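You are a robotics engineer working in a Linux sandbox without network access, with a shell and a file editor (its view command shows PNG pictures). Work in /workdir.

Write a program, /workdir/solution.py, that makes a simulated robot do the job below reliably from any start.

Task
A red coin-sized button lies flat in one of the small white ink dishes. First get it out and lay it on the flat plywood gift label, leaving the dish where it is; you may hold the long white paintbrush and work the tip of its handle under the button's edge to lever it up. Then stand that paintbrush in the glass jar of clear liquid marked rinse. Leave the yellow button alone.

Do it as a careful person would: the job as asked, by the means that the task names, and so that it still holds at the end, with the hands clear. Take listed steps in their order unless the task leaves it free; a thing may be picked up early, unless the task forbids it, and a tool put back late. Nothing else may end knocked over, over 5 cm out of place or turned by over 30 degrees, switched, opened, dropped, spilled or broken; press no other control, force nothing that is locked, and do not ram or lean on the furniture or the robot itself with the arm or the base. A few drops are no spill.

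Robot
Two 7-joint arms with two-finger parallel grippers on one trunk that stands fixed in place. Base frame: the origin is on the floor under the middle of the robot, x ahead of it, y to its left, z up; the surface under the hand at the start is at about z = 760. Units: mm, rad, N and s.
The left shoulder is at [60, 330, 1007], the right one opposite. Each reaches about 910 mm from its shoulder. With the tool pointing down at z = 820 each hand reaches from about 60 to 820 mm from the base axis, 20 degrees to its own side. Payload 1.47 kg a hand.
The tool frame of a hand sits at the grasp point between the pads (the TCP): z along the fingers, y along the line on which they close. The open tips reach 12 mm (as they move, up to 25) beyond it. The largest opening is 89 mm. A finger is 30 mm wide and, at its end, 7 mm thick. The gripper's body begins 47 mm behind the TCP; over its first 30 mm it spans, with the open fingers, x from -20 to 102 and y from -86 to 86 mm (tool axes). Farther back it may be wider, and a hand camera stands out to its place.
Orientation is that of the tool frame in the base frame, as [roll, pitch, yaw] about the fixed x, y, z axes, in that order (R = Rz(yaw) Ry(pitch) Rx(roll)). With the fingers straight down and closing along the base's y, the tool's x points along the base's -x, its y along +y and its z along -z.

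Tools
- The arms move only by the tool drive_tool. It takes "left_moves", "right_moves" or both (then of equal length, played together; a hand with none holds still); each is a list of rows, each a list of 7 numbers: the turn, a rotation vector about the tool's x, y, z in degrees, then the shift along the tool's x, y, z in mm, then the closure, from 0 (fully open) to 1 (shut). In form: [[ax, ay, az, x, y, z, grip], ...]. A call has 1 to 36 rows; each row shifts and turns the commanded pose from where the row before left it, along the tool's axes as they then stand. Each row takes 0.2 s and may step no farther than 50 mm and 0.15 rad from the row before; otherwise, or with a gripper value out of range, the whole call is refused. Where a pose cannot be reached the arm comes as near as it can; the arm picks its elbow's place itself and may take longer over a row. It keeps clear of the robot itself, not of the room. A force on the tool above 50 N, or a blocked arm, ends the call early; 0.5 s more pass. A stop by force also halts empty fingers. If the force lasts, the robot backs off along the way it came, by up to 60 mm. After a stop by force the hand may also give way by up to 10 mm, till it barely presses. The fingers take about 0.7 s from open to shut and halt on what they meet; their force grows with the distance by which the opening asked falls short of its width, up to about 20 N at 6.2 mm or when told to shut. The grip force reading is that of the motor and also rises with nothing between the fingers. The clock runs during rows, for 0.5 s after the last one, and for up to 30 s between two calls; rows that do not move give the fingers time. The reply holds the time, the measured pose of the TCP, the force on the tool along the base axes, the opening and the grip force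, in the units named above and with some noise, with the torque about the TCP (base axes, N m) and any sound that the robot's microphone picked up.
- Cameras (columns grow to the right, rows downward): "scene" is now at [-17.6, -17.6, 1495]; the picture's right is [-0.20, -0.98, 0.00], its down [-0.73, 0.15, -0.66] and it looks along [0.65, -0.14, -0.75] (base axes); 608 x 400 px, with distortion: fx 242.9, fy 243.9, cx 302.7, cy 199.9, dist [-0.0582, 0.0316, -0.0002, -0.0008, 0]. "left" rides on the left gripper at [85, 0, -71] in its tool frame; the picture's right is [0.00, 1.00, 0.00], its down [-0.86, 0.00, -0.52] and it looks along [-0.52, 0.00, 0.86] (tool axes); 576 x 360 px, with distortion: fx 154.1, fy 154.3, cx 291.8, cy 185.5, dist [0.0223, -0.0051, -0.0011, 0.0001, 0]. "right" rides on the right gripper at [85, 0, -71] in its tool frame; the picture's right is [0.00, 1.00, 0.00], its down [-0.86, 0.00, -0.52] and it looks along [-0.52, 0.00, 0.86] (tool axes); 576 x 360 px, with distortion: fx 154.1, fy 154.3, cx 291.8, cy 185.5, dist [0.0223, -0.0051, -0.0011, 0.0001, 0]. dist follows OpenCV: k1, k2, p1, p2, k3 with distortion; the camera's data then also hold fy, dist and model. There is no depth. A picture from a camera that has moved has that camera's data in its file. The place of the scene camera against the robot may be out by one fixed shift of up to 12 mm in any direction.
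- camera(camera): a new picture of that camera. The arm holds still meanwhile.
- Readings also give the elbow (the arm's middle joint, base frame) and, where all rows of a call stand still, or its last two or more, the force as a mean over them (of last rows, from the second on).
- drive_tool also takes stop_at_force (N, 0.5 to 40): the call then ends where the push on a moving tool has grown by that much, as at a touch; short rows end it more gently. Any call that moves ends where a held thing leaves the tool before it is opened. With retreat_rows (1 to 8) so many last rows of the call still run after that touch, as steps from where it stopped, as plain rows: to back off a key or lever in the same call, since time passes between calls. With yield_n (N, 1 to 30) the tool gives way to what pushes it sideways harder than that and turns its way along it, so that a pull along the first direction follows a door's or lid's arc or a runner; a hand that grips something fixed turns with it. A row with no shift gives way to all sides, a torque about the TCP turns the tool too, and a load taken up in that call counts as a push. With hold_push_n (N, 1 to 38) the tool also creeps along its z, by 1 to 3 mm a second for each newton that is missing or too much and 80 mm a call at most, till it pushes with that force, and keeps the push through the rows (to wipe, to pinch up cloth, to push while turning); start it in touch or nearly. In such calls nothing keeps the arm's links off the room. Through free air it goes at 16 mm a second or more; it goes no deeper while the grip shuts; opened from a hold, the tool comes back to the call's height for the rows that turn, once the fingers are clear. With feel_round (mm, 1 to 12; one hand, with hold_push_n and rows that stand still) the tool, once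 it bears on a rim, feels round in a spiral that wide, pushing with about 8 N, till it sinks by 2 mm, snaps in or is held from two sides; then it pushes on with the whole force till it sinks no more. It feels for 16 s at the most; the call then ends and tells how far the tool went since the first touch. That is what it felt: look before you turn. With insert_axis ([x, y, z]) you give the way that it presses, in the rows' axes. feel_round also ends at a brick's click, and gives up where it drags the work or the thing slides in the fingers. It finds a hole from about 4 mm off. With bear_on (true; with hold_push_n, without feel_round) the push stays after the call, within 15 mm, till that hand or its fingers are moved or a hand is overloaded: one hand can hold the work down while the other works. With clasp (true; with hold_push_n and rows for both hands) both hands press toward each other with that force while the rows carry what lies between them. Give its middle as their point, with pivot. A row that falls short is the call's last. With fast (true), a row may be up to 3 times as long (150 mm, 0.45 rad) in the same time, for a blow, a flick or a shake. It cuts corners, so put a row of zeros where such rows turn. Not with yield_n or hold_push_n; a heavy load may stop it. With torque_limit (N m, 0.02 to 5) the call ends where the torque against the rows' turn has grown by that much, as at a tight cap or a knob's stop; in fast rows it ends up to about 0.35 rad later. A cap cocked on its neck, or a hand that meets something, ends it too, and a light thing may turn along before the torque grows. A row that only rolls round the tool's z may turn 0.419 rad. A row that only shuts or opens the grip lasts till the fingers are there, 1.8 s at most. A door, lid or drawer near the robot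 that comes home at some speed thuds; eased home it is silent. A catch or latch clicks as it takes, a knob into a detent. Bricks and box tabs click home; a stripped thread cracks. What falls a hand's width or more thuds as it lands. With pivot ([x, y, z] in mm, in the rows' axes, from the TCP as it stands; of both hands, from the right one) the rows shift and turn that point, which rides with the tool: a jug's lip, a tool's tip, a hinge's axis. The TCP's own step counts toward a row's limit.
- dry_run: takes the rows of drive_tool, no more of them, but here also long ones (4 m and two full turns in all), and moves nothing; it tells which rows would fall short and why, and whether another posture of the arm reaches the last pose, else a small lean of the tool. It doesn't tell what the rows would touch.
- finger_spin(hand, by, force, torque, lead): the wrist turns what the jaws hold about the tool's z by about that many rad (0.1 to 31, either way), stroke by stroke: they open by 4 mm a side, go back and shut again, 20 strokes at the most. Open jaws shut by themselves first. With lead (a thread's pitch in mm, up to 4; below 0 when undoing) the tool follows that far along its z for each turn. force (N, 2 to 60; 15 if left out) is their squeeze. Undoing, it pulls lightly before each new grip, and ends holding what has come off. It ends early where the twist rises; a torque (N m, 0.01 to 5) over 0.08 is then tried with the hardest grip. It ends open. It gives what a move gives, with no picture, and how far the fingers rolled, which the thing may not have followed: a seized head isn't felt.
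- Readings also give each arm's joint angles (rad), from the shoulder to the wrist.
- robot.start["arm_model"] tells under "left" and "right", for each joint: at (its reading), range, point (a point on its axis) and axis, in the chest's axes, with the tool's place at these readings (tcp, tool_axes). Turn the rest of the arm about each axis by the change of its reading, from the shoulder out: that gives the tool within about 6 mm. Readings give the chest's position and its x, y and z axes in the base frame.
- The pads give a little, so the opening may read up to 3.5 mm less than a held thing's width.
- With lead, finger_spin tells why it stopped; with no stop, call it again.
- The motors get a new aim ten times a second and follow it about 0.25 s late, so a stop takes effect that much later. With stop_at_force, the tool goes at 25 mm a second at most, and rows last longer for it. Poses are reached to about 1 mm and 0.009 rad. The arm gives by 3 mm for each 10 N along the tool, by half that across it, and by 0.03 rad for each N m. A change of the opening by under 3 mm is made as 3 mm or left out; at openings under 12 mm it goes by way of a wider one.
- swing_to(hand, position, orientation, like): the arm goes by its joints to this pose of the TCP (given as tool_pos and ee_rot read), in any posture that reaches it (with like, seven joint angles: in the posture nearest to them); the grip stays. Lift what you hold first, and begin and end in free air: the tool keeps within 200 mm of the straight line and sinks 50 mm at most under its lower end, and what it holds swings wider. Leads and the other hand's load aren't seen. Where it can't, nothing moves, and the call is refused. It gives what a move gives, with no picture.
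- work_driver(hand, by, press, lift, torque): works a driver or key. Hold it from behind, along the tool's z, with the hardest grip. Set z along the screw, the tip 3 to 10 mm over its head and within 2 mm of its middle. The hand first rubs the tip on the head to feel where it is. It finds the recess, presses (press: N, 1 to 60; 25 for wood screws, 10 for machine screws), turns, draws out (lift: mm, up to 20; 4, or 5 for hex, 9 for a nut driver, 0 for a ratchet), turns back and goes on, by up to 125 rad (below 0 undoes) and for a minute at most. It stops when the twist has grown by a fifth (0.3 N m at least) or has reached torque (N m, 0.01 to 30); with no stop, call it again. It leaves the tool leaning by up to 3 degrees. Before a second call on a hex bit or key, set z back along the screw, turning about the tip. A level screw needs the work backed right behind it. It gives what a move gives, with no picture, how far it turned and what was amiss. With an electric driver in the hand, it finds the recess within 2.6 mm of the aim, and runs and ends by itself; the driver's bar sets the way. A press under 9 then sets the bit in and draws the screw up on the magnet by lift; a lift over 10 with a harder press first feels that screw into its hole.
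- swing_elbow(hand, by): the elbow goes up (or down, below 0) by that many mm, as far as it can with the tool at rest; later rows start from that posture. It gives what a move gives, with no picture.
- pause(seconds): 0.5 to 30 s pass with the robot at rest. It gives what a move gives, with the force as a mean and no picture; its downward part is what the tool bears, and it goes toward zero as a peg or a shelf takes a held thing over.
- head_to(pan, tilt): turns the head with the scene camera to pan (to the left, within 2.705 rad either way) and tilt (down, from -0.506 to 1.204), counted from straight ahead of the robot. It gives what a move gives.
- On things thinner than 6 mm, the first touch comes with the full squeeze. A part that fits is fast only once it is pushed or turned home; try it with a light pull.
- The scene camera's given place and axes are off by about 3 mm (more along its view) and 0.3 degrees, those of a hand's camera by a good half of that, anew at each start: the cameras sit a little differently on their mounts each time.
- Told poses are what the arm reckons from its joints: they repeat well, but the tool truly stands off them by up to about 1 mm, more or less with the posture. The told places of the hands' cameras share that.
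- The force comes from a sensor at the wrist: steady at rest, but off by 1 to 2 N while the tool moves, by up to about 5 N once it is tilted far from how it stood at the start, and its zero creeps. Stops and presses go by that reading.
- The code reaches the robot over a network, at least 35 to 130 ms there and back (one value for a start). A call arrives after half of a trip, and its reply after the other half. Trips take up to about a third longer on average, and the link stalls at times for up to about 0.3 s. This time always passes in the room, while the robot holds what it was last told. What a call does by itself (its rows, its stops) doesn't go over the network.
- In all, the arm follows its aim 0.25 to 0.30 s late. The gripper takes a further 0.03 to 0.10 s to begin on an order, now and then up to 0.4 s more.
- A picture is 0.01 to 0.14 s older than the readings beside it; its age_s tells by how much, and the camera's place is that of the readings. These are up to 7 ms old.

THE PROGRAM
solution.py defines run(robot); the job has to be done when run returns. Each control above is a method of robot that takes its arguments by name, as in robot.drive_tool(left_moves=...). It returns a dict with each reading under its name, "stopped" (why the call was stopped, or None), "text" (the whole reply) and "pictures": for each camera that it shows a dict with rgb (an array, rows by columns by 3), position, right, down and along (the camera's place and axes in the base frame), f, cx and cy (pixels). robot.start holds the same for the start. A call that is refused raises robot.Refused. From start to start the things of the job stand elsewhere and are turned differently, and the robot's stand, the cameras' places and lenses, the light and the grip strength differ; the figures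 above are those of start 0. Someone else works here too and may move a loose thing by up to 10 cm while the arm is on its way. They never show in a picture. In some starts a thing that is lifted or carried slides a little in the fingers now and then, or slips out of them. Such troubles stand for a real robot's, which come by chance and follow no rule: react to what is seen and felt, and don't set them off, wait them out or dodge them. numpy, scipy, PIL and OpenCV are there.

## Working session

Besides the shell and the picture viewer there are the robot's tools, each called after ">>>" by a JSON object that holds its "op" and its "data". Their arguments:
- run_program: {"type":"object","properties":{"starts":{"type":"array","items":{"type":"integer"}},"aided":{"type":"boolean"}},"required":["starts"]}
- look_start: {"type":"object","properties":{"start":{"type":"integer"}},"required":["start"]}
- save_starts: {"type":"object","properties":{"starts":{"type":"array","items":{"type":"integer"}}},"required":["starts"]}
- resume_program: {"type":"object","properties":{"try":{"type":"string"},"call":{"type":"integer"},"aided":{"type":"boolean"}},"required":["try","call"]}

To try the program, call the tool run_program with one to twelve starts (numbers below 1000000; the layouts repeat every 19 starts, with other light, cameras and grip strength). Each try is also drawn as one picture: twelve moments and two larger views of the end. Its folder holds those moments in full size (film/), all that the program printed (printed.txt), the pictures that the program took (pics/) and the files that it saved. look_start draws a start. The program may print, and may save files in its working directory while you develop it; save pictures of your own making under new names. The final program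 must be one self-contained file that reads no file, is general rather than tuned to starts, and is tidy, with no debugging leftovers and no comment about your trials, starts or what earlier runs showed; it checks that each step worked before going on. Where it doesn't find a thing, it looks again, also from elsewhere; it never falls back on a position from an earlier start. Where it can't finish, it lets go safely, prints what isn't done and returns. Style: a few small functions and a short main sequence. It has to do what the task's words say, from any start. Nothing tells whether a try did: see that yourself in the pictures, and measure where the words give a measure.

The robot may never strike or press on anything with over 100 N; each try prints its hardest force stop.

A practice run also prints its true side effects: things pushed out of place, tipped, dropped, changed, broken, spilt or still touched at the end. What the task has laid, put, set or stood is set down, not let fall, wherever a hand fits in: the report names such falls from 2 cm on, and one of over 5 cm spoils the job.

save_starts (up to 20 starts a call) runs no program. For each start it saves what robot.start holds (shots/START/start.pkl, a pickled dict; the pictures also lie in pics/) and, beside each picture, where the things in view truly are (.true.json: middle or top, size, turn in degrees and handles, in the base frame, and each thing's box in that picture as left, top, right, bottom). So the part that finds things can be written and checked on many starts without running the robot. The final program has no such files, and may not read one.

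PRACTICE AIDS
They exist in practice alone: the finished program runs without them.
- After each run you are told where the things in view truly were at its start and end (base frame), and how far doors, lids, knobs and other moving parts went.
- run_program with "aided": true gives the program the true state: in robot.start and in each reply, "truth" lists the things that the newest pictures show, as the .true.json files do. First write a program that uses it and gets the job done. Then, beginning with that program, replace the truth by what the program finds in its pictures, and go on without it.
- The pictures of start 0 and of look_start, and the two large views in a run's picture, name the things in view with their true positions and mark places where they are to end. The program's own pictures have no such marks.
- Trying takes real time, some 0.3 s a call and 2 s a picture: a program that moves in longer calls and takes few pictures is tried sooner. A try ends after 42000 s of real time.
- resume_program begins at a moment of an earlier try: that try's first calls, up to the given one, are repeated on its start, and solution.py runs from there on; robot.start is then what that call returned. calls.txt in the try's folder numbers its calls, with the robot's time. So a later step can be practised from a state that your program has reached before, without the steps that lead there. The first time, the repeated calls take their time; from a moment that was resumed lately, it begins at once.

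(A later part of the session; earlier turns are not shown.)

>>> {"op": "run_program", "data": {"starts": [139,150,151,152,153,154,155,156,157,158,159,160]}}

```text
start 139: the program ran to its end; ended at 479 s after 251 calls; force stops 0; side effects: none; picture: runs/048_start139/film.png
truly, at the start (base frame, mm): red two-hole button middle [699.0, 134.0, 768.0], turned -90.0 degrees; plywood gift label middle [382.0, 304.0, 761.0], turned -49.0 degrees; white filbert brush middle [661.0, 77.0, 767.0], turned 47.0 degrees; rinse jar middle [504.0, 50.0, 792.0], turned -75.0 degrees; platform lid middle [561.0, 329.0, 774.0], turned to -0.2 degrees (shut 0.0, open 172.0); yellow two-hole button middle [350.0, 0.0, 762.0], turned -90.0 degrees; stamping platform middle [562.0, 331.0, 769.0], turned -90.0 degrees
truly, at the end (base frame, mm): red two-hole button middle [382.0, 308.0, 765.0], turned -77.0 degrees; plywood gift label middle [382.0, 304.0, 761.0], turned -49.0 degrees; white filbert brush middle [533.0, 87.0, 852.0], turned -47.0 degrees; rinse jar middle [504.0, 50.0, 792.0], turned -75.0 degrees; platform lid middle [561.0, 329.0, 774.0], turned to -0.2 degrees (shut 0.0, open 172.0); stamping platform middle [562.0, 331.0, 769.0], turned -90.0 degrees; yellow two-hole button middle [350.0, 0.0, 762.0], turned -90.0 degrees
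truly, parts that move: platform lid turns from 0 (shut) to 172 (open) degrees: -0.2 at the start, -0.2 to -0.2 on the way, -0.2 at the end; spray pump slides from 0 (shut) to 6 (open) mm: -0 at the start, -0 to -0 on the way, -0 at the end; ink pad lid turns from 0 (shut) to 180 (open) degrees: 180 at the start, 180 to 180 on the way, 180 at the end
Setback: the brush does not stand in the jar.
Setback: the white brush was not found.
Setback: the white brush was not found.
Setback: the white brush was not found.
Setback: the white brush was not found.
Setback: the white brush was not found.
Setback: the white brush was not found.
Setback: the white brush was not found.
Setback: the white brush was not found.
Setback: the white brush was not found.
Setback: the white brush was not found.
Setback: the white brush was not found.
Not done: the brush is not in the jar.

start 150: the program ran to its end; ended at 122 s after 78 calls; force stops 0; side effects: none; picture: runs/048_start150/film.png
truly, at the start (base frame, mm): red two-hole button middle [749.0, 84.0, 768.0], turned -90.0 degrees; plywood gift label middle [432.0, 37.0, 761.0], turned 176.0 degrees; white filbert brush middle [711.0, 27.0, 767.0], turned 47.0 degrees; rinse jar middle [485.0, -89.0, 792.0], turned 168.0 degrees; platform lid middle [611.0, 279.0, 774.0], turned to -0.2 degrees (shut 0.0, open 172.0); stamping platform middle [612.0, 281.0, 769.0], turned -90.0 degrees; yellow two-hole button middle [400.0, -50.0, 762.0], turned -90.0 degrees; black ink cube lid middle [750.0, 260.0, 776.0], turned -90.0 degrees; dish of thinned peach ink middle [749.0, 84.0, 769.0], turned -90.0 degrees; black ink cube middle [750.0, 260.0, 768.0], turned -90.0 degrees
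truly, at the end (base frame, mm): red two-hole button middle [432.0, 37.0, 765.0], turned -113.0 degrees; plywood gift label middle [432.0, 37.0, 761.0], turned 176.0 degrees; white filbert brush middle [522.0, -60.0, 852.0], turned -58.0 degrees; rinse jar middle [485.0, -89.0, 792.0], turned 168.0 degrees; yellow two-hole button middle [400.0, -50.0, 762.0], turned -90.0 degrees; unglazed tile coaster middle [590.0, -385.0, 764.0], turned -90.0 degrees; stained paper towel middle [758.0, -52.0, 762.0], its own corners [[612.0, 36.0, 762.0], [620.0, -153.0, 762.0], [904.0, -141.0, 762.0], [897.0, 48.0, 762.0]], 100% lying open; craft mat middle [761.0, -55.0, 761.0], turned -90.0 degrees; white card middle [762.0, -49.0, 763.0], its own corners [[708.0, 21.0, 763.0], [707.0, -119.0, 763.0], [815.0, -119.0, 763.0], [816.0, 20.0, 763.0]], 100% lying open; rose ink cap middle [816.0, -207.0, 843.0], turned -90.0 degrees; spray pump middle [810.0, -273.0, 858.0], slid to -0.0 (shut 0.0, open 6.0); dish of thinned peach ink middle [749.0, 83.0, 769.0], turned -90.0 degrees; rose ink bottle middle [816.0, -207.0, 811.0], turned -90.0 degrees
truly, parts that move: platform lid turns from 0 (shut) to 172 (open) degrees: -0.2 at the start, -0.2 to -0.2 on the way, -0.2 at the end; spray pump slides from 0 (shut) to 6 (open) mm: -0 at the start, -0 to -0 on the way, -0 at the end

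start 151: the program ran to its end; ended at 122 s after 75 calls; force stops 0; side effects: none; picture: runs/048_start151/film.png
truly, at the start (base frame, mm): red two-hole button middle [699.0, 34.0, 768.0], turned -90.0 degrees; plywood gift label middle [418.0, 233.0, 761.0], turned 72.0 degrees; white filbert brush middle [661.0, -23.0, 767.0], turned 47.0 degrees; rinse jar middle [475.0, -236.0, 792.0], turned 40.0 degrees; platform lid middle [561.0, 229.0, 774.0], turned to -0.2 degrees (shut 0.0, open 172.0); stamping platform middle [562.0, 231.0, 769.0], turned -90.0 degrees; yellow two-hole button middle [350.0, -100.0, 762.0], turned -90.0 degrees; black ink cube lid middle [700.0, 210.0, 776.0], turned -90.0 degrees; black ink cube middle [700.0, 210.0, 768.0], turned -90.0 degrees; stained paper towel middle [708.0, -102.0, 762.0], its own corners [[562.0, -14.0, 762.0], [570.0, -203.0, 762.0], [854.0, -191.0, 762.0], [847.0, -2.0, 762.0]], 100% lying open; craft mat middle [711.0, -105.0, 761.0], turned -90.0 degrees; white card middle [712.0, -99.0, 763.0], its own corners [[659.0, -29.0, 762.0], [658.0, -169.0, 763.0], [766.0, -169.0, 763.0], [767.0, -30.0, 763.0]], 100% lying open; rose ink cap middle [766.0, -257.0, 843.0], turned -90.0 degrees; dish of thinned peach ink middle [699.0, 34.0, 769.0], turned -90.0 degrees; three-colour ink swatch middle [732.0, 115.0, 761.0], its own corners [[700.0, 146.0, 760.0], [700.0, 83.0, 762.0], [763.0, 83.0, 762.0], [763.0, 146.0, 760.0]], 100% lying open; spray pump middle [760.0, -323.0, 858.0], slid to -0.0 (shut 0.0, open 6.0)
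truly, at the end (base frame, mm): red two-hole button middle [420.0, 233.0, 765.0], turned -80.0 degrees; plywood gift label middle [418.0, 233.0, 761.0], turned 72.0 degrees; white filbert brush middle [521.0, -228.0, 852.0], turned -90.0 degrees; rinse jar middle [475.0, -236.0, 792.0], turned 40.0 degrees; unglazed tile coaster middle [540.0, -435.0, 764.0], turned -90.0 degrees; spray pump middle [760.0, -323.0, 858.0], slid to -0.0 (shut 0.0, open 6.0); rose ink cap middle [766.0, -257.0, 843.0], turned -90.0 degrees; grey foam cleaning dauber middle [580.0, -520.0, 795.0], turned -90.0 degrees; clean mixing dish middle [660.0, -435.0, 767.0], turned -90.0 degrees; stained paper towel middle [708.0, -102.0, 762.0], its own corners [[562.0, -13.0, 762.0], [570.0, -202.0, 762.0], [854.0, -191.0, 762.0], [847.0, -3.0, 762.0]], 100% lying open; craft mat middle [711.0, -105.0, 761.0], turned -90.0 degrees; rose ink bottle middle [766.0, -257.0, 811.0], turned -90.0 degrees; alcohol spray bottle middle [760.0, -323.0, 803.0], turned -90.0 degrees; white card middle [712.0, -99.0, 763.0], its own corners [[659.0, -29.0, 763.0], [657.0, -168.0, 763.0], [765.0, -169.0, 763.0], [767.0, -30.0, 763.0]], 100% lying open; peach ink cap middle [808.0, -261.0, 843.0], turned -90.0 degrees; felt ink dauber middle [640.0, -520.0, 795.0], turned -90.0 degrees
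truly, parts that move: platform lid turns from 0 (shut) to 172 (open) degrees: -0.2 at the start, -0.2 to -0.2 on the way, -0.2 at the end; spray pump slides from 0 (shut) to 6 (open) mm: -0 at the start, -0 to -0 on the way, -0 at the end; ink pad lid turns from 0 (shut) to 180 (open) degrees: 180 at the start, 180 to 180 on the way, 180 at the end

start 152: the program ran to its end; ended at 114 s after 75 calls; force stops 0; side effects: none; picture: runs/048_start152/film.png
truly, at the start (base frame, mm): red two-hole button middle [749.0, 84.0, 768.0], turned -90.0 degrees; plywood gift label middle [304.0, 13.0, 761.0], turned 20.0 degrees; white filbert brush middle [711.0, 27.0, 767.0], turned 47.0 degrees; rinse jar middle [349.0, -199.0, 792.0], turned -13.0 degrees; sponge middle [620.0, 580.0, 776.0]; yellow two-hole button middle [400.0, -50.0, 762.0], turned -90.0 degrees; unglazed tile coaster middle [590.0, -385.0, 764.0], turned -90.0 degrees; thanks stamp middle [770.0, 510.0, 795.0], turned -90.0 degrees; grey foam cleaning dauber middle [630.0, -470.0, 795.0], turned -90.0 degrees; spray pump middle [810.0, -273.0, 858.0], slid to -0.0 (shut 0.0, open 6.0)
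truly, at the end (base frame, mm): red two-hole button middle [311.0, 13.0, 765.0], turned -123.0 degrees; plywood gift label middle [304.0, 13.0, 761.0], turned 20.0 degrees; white filbert brush middle [394.0, -186.0, 852.0], turned -68.0 degrees; rinse jar middle [349.0, -199.0, 792.0], turned -13.0 degrees; yellow two-hole button middle [400.0, -50.0, 762.0], turned -90.0 degrees; unglazed tile coaster middle [590.0, -385.0, 764.0], turned -90.0 degrees
truly, parts that move: spray pump slides from 0 (shut) to 6 (open) mm: -0 at the start, -0 to -0 on the way, -0 at the end; platform lid turns from 0 (shut) to 172 (open) degrees: -0.2 at the start, -0.2 to -0.2 on the way, -0.2 at the end

start 153: the program ran to its end; ended at 118 s after 77 calls; force stops 0; side effects: none; picture: runs/048_start153/film.png
truly, at the start (base frame, mm): red two-hole button middle [749.0, 34.0, 768.0], turned -90.0 degrees; plywood gift label middle [314.0, -16.0, 761.0], turned 45.0 degrees; white filbert brush middle [711.0, -23.0, 767.0], turned 47.0 degrees; rinse jar middle [489.0, -179.0, 792.0], turned -84.0 degrees; platform lid middle [611.0, 229.0, 774.0], turned to -0.2 degrees (shut 0.0, open 172.0); yellow two-hole button middle [400.0, -100.0, 762.0], turned -90.0 degrees; stamping platform middle [612.0, 231.0, 769.0], turned -90.0 degrees; black ink cube lid middle [750.0, 210.0, 776.0], turned -90.0 degrees; black ink cube middle [750.0, 210.0, 768.0], turned -90.0 degrees; unglazed tile coaster middle [590.0, -435.0, 764.0], turned -90.0 degrees; dish of thinned peach ink middle [749.0, 34.0, 769.0], turned -90.0 degrees
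truly, at the end (base frame, mm): red two-hole button middle [316.0, -16.0, 765.0], turned -121.0 degrees; plywood gift label middle [314.0, -16.0, 761.0], turned 45.0 degrees; white filbert brush middle [529.0, -156.0, 853.0], turned -59.0 degrees; rinse jar middle [489.0, -179.0, 792.0], turned -84.0 degrees; yellow two-hole button middle [400.0, -100.0, 762.0], turned -90.0 degrees; unglazed tile coaster middle [590.0, -435.0, 764.0], turned -90.0 degrees; rose ink cap middle [816.0, -257.0, 843.0], turned -90.0 degrees; spray pump middle [810.0, -323.0, 858.0], slid to -0.0 (shut 0.0, open 6.0); stained paper towel middle [758.0, -102.0, 762.0], its own corners [[612.0, -14.0, 762.0], [620.0, -202.0, 762.0], [904.0, -191.0, 762.0], [897.0, -2.0, 762.0]], 100% lying open; craft mat middle [761.0, -105.0, 761.0], turned -90.0 degrees; white card middle [762.0, -99.0, 763.0], its own corners [[708.0, -29.0, 763.0], [707.0, -169.0, 763.0], [815.0, -169.0, 763.0], [816.0, -30.0, 763.0]], 100% lying open; rose ink bottle middle [816.0, -257.0, 811.0], turned -90.0 degrees; clean mixing dish middle [710.0, -435.0, 767.0], turned -90.0 degrees; grey foam cleaning dauber middle [630.0, -520.0, 795.0], turned -90.0 degrees; alcohol spray bottle middle [810.0, -323.0, 803.0], turned -90.0 degrees; peach ink cap middle [858.0, -261.0, 843.0], turned -90.0 degrees
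truly, parts that move: platform lid turns from 0 (shut) to 172 (open) degrees: -0.2 at the start, -0.2 to -0.2 on the way, -0.2 at the end; spray pump slides from 0 (shut) to 6 (open) mm: -0 at the start, -0 to -0 on the way, -0 at the end

start 154: the program ran to its end; ended at 111 s after 75 calls; force stops 0; side effects: none; picture: runs/048_start154/film.png
truly, at the start (base frame, mm): red two-hole button middle [699.0, 34.0, 768.0], turned -90.0 degrees; plywood gift label middle [311.0, 58.0, 761.0], turned -14.0 degrees; white filbert brush middle [661.0, -23.0, 767.0], turned 47.0 degrees; rinse jar middle [501.0, -38.0, 792.0], turned 70.0 degrees; yellow two-hole button middle [350.0, -100.0, 762.0], turned -90.0 degrees; platform lid middle [561.0, 229.0, 774.0], turned to -0.2 degrees (shut 0.0, open 172.0); stamping platform middle [562.0, 231.0, 769.0], turned -90.0 degrees; black ink cube lid middle [700.0, 210.0, 776.0], turned -90.0 degrees; unglazed tile coaster middle [540.0, -435.0, 764.0], turned -90.0 degrees; rose ink cap middle [766.0, -257.0, 843.0], turned -90.0 degrees; black ink cube middle [700.0, 210.0, 768.0], turned -90.0 degrees; stained paper towel middle [708.0, -102.0, 762.0], its own corners [[562.0, -14.0, 762.0], [570.0, -203.0, 762.0], [854.0, -191.0, 762.0], [847.0, -2.0, 762.0]], 100% lying open; craft mat middle [711.0, -105.0, 761.0], turned -90.0 degrees; white card middle [712.0, -99.0, 763.0], its own corners [[659.0, -29.0, 762.0], [658.0, -169.0, 763.0], [766.0, -169.0, 763.0], [767.0, -30.0, 763.0]], 100% lying open; spray pump middle [760.0, -323.0, 858.0], slid to -0.0 (shut 0.0, open 6.0); rose ink bottle middle [766.0, -257.0, 811.0], turned -90.0 degrees
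truly, at the end (base frame, mm): red two-hole button middle [312.0, 57.0, 765.0], turned -113.0 degrees; plywood gift label middle [311.0, 58.0, 761.0], turned -14.0 degrees; white filbert brush middle [523.0, 3.0, 852.0], turned -31.0 degrees; rinse jar middle [501.0, -38.0, 792.0], turned 70.0 degrees; yellow two-hole button middle [350.0, -100.0, 762.0], turned -90.0 degrees; stained paper towel middle [708.0, -102.0, 762.0], its own corners [[562.0, -13.0, 762.0], [570.0, -202.0, 762.0], [854.0, -191.0, 762.0], [847.0, -3.0, 762.0]], 100% lying open; white card middle [712.0, -99.0, 763.0], its own corners [[659.0, -29.0, 763.0], [657.0, -168.0, 763.0], [765.0, -169.0, 763.0], [767.0, -30.0, 763.0]], 100% lying open; craft mat middle [711.0, -105.0, 761.0], turned -90.0 degrees; dish of thinned peach ink middle [699.0, 34.0, 769.0], turned -90.0 degrees; platform lid middle [561.0, 229.0, 774.0], turned to -0.2 degrees (shut 0.0, open 172.0); stamping platform middle [562.0, 231.0, 769.0], turned -90.0 degrees; three-colour ink swatch middle [732.0, 115.0, 761.0], its own corners [[700.0, 146.0, 760.0], [700.0, 83.0, 762.0], [763.0, 83.0, 762.0], [763.0, 146.0, 760.0]], 100% lying open; dish of thinned rose ink middle [793.0, 31.0, 769.0], turned -90.0 degrees; black ink cube lid middle [700.0, 210.0, 776.0], turned -90.0 degrees; black ink cube middle [700.0, 210.0, 768.0], turned -90.0 degrees
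truly, parts that move: platform lid turns from 0 (shut) to 172 (open) degrees: -0.2 at the start, -0.2 to -0.2 on the way, -0.2 at the end; spray pump slides from 0 (shut) to 6 (open) mm: -0 at the start, -0 to -0 on the way, -0 at the end

start 155: the program ran to its end; ended at 113 s after 77 calls; force stops 0; side effects: none; picture: runs/048_start155/film.png
truly, at the start (base frame, mm): red two-hole button middle [749.0, 84.0, 768.0], turned -90.0 degrees; plywood gift label middle [343.0, 89.0, 761.0], turned 37.0 degrees; white filbert brush middle [711.0, 27.0, 767.0], turned 47.0 degrees; rinse jar middle [472.0, -100.0, 792.0], turned 122.0 degrees; yellow two-hole button middle [400.0, -50.0, 762.0], turned -90.0 degrees; platform lid middle [611.0, 279.0, 774.0], turned to -0.2 degrees (shut 0.0, open 172.0); stamping platform middle [612.0, 281.0, 769.0], turned -90.0 degrees
truly, at the end (base frame, mm): red two-hole button middle [343.0, 89.0, 765.0], turned -111.0 degrees; plywood gift label middle [343.0, 89.0, 761.0], turned 37.0 degrees; white filbert brush middle [501.0, -64.0, 853.0], turned -29.0 degrees; rinse jar middle [472.0, -100.0, 792.0], turned 122.0 degrees; yellow two-hole button middle [400.0, -50.0, 762.0], turned -90.0 degrees; unglazed tile coaster middle [590.0, -385.0, 764.0], turned -90.0 degrees; stained paper towel middle [758.0, -52.0, 762.0], its own corners [[612.0, 37.0, 762.0], [620.0, -152.0, 762.0], [904.0, -141.0, 762.0], [897.0, 48.0, 762.0]], 100% lying open; craft mat middle [761.0, -55.0, 761.0], turned -90.0 degrees; rose ink cap middle [816.0, -207.0, 843.0], turned -90.0 degrees; white card middle [762.0, -49.0, 763.0], its own corners [[709.0, 21.0, 763.0], [707.0, -118.0, 763.0], [815.0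, -119.0, 763.0], [817.0, 20.0, 763.0]], 100% lying open; spray pump middle [810.0, -273.0, 858.0], slid to -0.0 (shut 0.0, open 6.0); rose ink bottle middle [816.0, -207.0, 811.0], turned -90.0 degrees
truly, parts that move: platform lid turns from 0 (shut) to 172 (open) degrees: -0.2 at the start, -0.2 to -0.2 on the way, -0.2 at the end; spray pump slides from 0 (shut) to 6 (open) mm: -0 at the start, -0 to -0 on the way, -0 at the end

start 156: the program ran to its end; ended at 119 s after 79 calls; force stops 0; side effects: none; picture: runs/048_start156/film.png
truly, at the start (base frame, mm): red two-hole button middle [699.0, 84.0, 768.0], turned -90.0 degrees; plywood gift label middle [297.0, 102.0, 761.0], turned 107.0 degrees; white filbert brush middle [661.0, 27.0, 767.0], turned 47.0 degrees; rinse jar middle [277.0, -80.0, 792.0], turned -55.0 degrees; yellow two-hole button middle [350.0, -50.0, 762.0], turned -90.0 degrees; platform lid middle [561.0, 279.0, 774.0], turned to -0.2 degrees (shut 0.0, open 172.0); stamping platform middle [562.0, 281.0, 769.0], turned -90.0 degrees; unglazed tile coaster middle [540.0, -385.0, 764.0], turned -90.0 degrees; black ink cube lid middle [700.0, 260.0, 776.0], turned -90.0 degrees; black ink cube middle [700.0, 260.0, 768.0], turned -90.0 degrees
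truly, at the end (base frame, mm): red two-hole button middle [299.0, 102.0, 765.0], turned -113.0 degrees; plywood gift label middle [297.0, 102.0, 761.0], turned 107.0 degrees; white filbert brush middle [321.0, -64.0, 852.0], turned -75.0 degrees; rinse jar middle [277.0, -80.0, 792.0], turned -55.0 degrees
truly, parts that move: platform lid turns from 0 (shut) to 172 (open) degrees: -0.2 at the start, -0.2 to -0.2 on the way, -0.2 at the end; spray pump slides from 0 (shut) to 6 (open) mm: -0 at the start, -0 to -0 on the way, -0 at the end

start 157: the program ran to its end; ended at 125 s after 80 calls; force stops 0; side effects: none; picture: runs/048_start157/film.png
truly, at the start (base frame, mm): red two-hole button middle [699.0, 134.0, 768.0], turned -90.0 degrees; plywood gift label middle [360.0, 258.0, 761.0], turned -134.0 degrees; white filbert brush middle [661.0, 77.0, 767.0], turned 47.0 degrees; rinse jar middle [473.0, 55.0, 792.0], turned -51.0 degrees; platform lid middle [561.0, 329.0, 774.0], turned to -0.2 degrees (shut 0.0, open 172.0); stamping platform middle [562.0, 331.0, 769.0], turned -90.0 degrees; yellow two-hole button middle [350.0, 0.0, 762.0], turned -90.0 degrees; black ink cube lid middle [700.0, 310.0, 776.0], turned -90.0 degrees; black ink cube middle [700.0, 310.0, 768.0], turned -90.0 degrees; rose ink cap middle [766.0, -157.0, 843.0], turned -90.0 degrees; stained paper towel middle [708.0, -2.0, 762.0], its own corners [[562.0, 86.0, 762.0], [570.0, -103.0, 762.0], [855.0, -91.0, 762.0], [847.0, 98.0, 762.0]], 100% lying open; white card middle [712.0, 1.0, 763.0], its own corners [[659.0, 71.0, 762.0], [658.0, -69.0, 763.0], [766.0, -69.0, 763.0], [767.0, 70.0, 763.0]], 100% lying open; craft mat middle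 [711.0, -5.0, 761.0], turned -90.0 degrees; ink pad middle [724.0, 430.0, 767.0], turned -90.0 degrees; spray pump middle [760.0, -223.0, 858.0], slid to -0.0 (shut 0.0, open 6.0); sponge middle [570.0, 630.0, 776.0]
truly, at the end (base frame, mm): red two-hole button middle [361.0, 257.0, 765.0], turned -87.0 degrees; plywood gift label middle [360.0, 258.0, 761.0], turned -134.0 degrees; white filbert brush middle [503.0, 90.0, 852.0], turned -50.0 degrees; rinse jar middle [473.0, 55.0, 792.0], turned -51.0 degrees; stained paper towel middle [708.0, -2.0, 762.0], its own corners [[562.0, 86.0, 762.0], [570.0, -102.0, 762.0], [854.0, -91.0, 762.0], [847.0, 98.0, 762.0]], 100% lying open; white card middle [712.0, 1.0, 763.0], its own corners [[659.0, 71.0, 763.0], [658.0, -69.0, 763.0], [766.0, -69.0, 763.0], [767.0, 70.0, 763.0]], 100% lying open; craft mat middle [711.0, -5.0, 761.0], turned -90.0 degrees; dish of thinned peach ink middle [699.0, 134.0, 769.0], turned -90.0 degrees; rose ink cap middle [766.0, -157.0, 843.0], turned -90.0 degrees; platform lid middle [561.0, 329.0, 774.0], turned to -0.2 degrees (shut 0.0, open 172.0); stamping platform middle [562.0, 331.0, 769.0], turned -90.0 degrees; three-colour ink swatch middle [732.0, 215.0, 761.0], its own corners [[700.0, 246.0, 760.0], [700.0, 183.0, 762.0], [763.0, 183.0, 762.0], [763.0, 246.0, 760.0]], 100% lying open; rose ink bottle middle [766.0, -157.0, 811.0], turned -90.0 degrees; peach ink cap middle [808.0, -161.0, 843.0], turned -90.0 degrees; dish of thinned rose ink middle [793.0, 131.0, 769.0], turned -90.0 degrees
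truly, parts that move: platform lid turns from 0 (shut) to 172 (open) degrees: -0.2 at the start, -0.2 to -0.2 on the way, -0.2 at the end; spray pump slides from 0 (shut) to 6 (open) mm: -0 at the start, -0 to -0 on the way, -0 at the end

start 158: the program ran to its end; ended at 118 s after 78 calls; force stops 0; side effects: none; picture: runs/048_start158/film.png
truly, at the start (base frame, mm): red two-hole button middle [699.0, 134.0, 768.0], turned -90.0 degrees; plywood gift label middle [382.0, 304.0, 761.0], turned -49.0 degrees; white filbert brush middle [661.0, 77.0, 767.0], turned 47.0 degrees; rinse jar middle [504.0, 50.0, 792.0], turned -75.0 degrees; platform lid middle [561.0, 329.0, 774.0], turned to -0.2 degrees (shut 0.0, open 172.0); stamping platform middle [562.0, 331.0, 769.0], turned -90.0 degrees; yellow two-hole button middle [350.0, 0.0, 762.0], turned -90.0 degrees; black ink cube lid middle [700.0, 310.0, 776.0], turned -90.0 degrees; black ink cube middle [700.0, 310.0, 768.0], turned -90.0 degrees
truly, at the end (base frame, mm): red two-hole button middle [383.0, 305.0, 765.0], turned -78.0 degrees; plywood gift label middle [382.0, 304.0, 761.0], turned -49.0 degrees; white filbert brush middle [532.0, 87.0, 852.0], turned -58.0 degrees; rinse jar middle [504.0, 50.0, 792.0], turned -75.0 degrees; yellow two-hole button middle [350.0, 0.0, 762.0], turned -90.0 degrees; stained paper towel middle [708.0, -2.0, 762.0], its own corners [[562.0, 86.0, 762.0], [570.0, -102.0, 762.0], [854.0, -91.0, 762.0], [847.0, 98.0, 762.0]], 100% lying open; white card middle [712.0, 1.0, 763.0], its own corners [[659.0, 71.0, 763.0], [658.0, -69.0, 763.0], [766.0, -69.0, 763.0], [767.0, 70.0, 763.0]], 100% lying open; craft mat middle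 [711.0, -5.0, 761.0], turned -90.0 degrees; dish of thinned peach ink middle [699.0, 134.0, 769.0], turned -90.0 degrees; rose ink cap middle [766.0, -157.0, 843.0], turned -90.0 degrees; platform lid middle [561.0, 329.0, 774.0], turned to -0.2 degrees (shut 0.0, open 172.0); rose ink bottle middle [766.0, -157.0, 811.0], turned -90.0 degrees; stamping platform middle [562.0, 331.0, 769.0], turned -90.0 degrees; three-colour ink swatch middle [732.0, 215.0, 761.0], its own corners [[700.0, 246.0, 760.0], [700.0, 183.0, 762.0], [763.0, 183.0, 762.0], [763.0, 246.0, 760.0]], 100% lying open; peach ink cap middle [808.0, -161.0, 843.0], turned -90.0 degrees; dish of thinned rose ink middle [793.0, 131.0, 769.0], turned -90.0 degrees
truly, parts that move: platform lid turns from 0 (shut) to 172 (open) degrees: -0.2 at the start, -0.2 to -0.2 on the way, -0.2 at the end; spray pump slides from 0 (shut) to 6 (open) mm: -0 at the start, -0 to -0 on the way, -0 at the end; ink pad lid turns from 0 (shut) to 180 (open) degrees: 180 at the start, 180 to 180 on the way, 180 at the end

start 159: the program ran to its end; ended at 108 s after 75 calls; force stops 0; side effects: none; picture: runs/048_start159/film.png
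truly, at the start (base frame, mm): red two-hole button middle [699.0, 134.0, 768.0], turned -90.0 degrees; plywood gift label middle [334.0, 182.0, 761.0], turned -88.0 degrees; white filbert brush middle [661.0, 77.0, 767.0], turned 47.0 degrees; rinse jar middle [387.0, -162.0, 792.0], turned -13.0 degrees; platform lid middle [561.0, 329.0, 774.0], turned to -0.2 degrees (shut 0.0, open 172.0); stamping platform middle [562.0, 331.0, 769.0], turned -90.0 degrees; yellow two-hole button middle [350.0, 0.0, 762.0], turned -90.0 degrees; black ink cube lid middle [700.0, 310.0, 776.0], turned -90.0 degrees; black ink cube middle [700.0, 310.0, 768.0], turned -90.0 degrees
truly, at the end (base frame, mm): red two-hole button middle [334.0, 181.0, 765.0], turned -102.0 degrees; plywood gift label middle [334.0, 182.0, 761.0], turned -88.0 degrees; white filbert brush middle [425.0, -134.0, 853.0], turned -28.0 degrees; rinse jar middle [387.0, -162.0, 792.0], turned -13.0 degrees; yellow two-hole button middle [350.0, 0.0, 762.0], turned -90.0 degrees; unglazed tile coaster middle [540.0, -335.0, 764.0], turned -90.0 degrees; grey foam cleaning dauber middle [580.0, -420.0, 795.0], turned -90.0 degrees; clean mixing dish middle [660.0, -335.0, 767.0], turned -90.0 degrees; felt ink dauber middle [640.0, -420.0, 795.0], turned -90.0 degrees; spray pump middle [760.0, -223.0, 858.0], slid to -0.0 (shut 0.0, open 6.0)
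truly, parts that move: platform lid turns from 0 (shut) to 172 (open) degrees: -0.2 at the start, -0.2 to -0.2 on the way, -0.2 at the end; spray pump slides from 0 (shut) to 6 (open) mm: -0 at the start, -0 to -0 on the way, -0 at the end

start 160: the program ran to its end; ended at 114 s after 75 calls; force stops 0; side effects: none; picture: runs/048_start160/film.png
truly, at the start (base frame, mm): red two-hole button middle [749.0, 84.0, 768.0], turned -90.0 degrees; plywood gift label middle [557.0, -5.0, 761.0], turned 99.0 degrees; white filbert brush middle [711.0, 27.0, 767.0], turned 47.0 degrees; rinse jar middle [477.0, -344.0, 792.0], turned 139.0 degrees; yellow two-hole button middle [400.0, -50.0, 762.0], turned -90.0 degrees; platform lid middle [611.0, 279.0, 774.0], turned to -0.2 degrees (shut 0.0, open 172.0); stamping platform middle [612.0, 281.0, 769.0], turned -90.0 degrees; unglazed tile coaster middle [590.0, -385.0, 764.0], turned -90.0 degrees; grey foam cleaning dauber middle [630.0, -470.0, 795.0], turned -90.0 degrees; black ink cube lid middle [750.0, 260.0, 776.0], turned -90.0 degrees; spray pump middle [810.0, -273.0, 858.0], slid to -0.0 (shut 0.0, open 6.0)
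truly, at the end (base frame, mm): plywood gift label middle [557.0, -5.0, 761.0], turned 99.0 degrees; white filbert brush middle [523.0, -334.0, 852.0], turned -77.0 degrees; rinse jar middle [477.0, -344.0, 792.0], turned 139.0 degrees; unglazed tile coaster middle [590.0, -385.0, 764.0], turned -90.0 degrees; grey foam cleaning dauber middle [630.0, -470.0, 795.0], turned -90.0 degrees; yellow two-hole button middle [400.0, -50.0, 762.0], turned -90.0 degrees; felt ink dauber middle [690.0, -470.0, 795.0], turned -90.0 degrees; clean mixing dish middle [710.0, -385.0, 767.0], turned -90.0 degrees; spray pump middle [810.0, -273.0, 858.0], slid to -0.0 (shut 0.0, open 6.0); rose ink cap middle [816.0, -207.0, 843.0], turned -90.0 degrees; alcohol spray bottle middle [810.0, -273.0, 803.0], turned -90.0 degrees
truly, parts that move: platform lid turns from 0 (shut) to 172 (open) degrees: -0.2 at the start, -0.2 to -0.2 on the way, -0.2 at the end; spray pump slides from 0 (shut) to 6 (open) mm: -0 at the start, -0 to -0 on the way, -0 at the end
```

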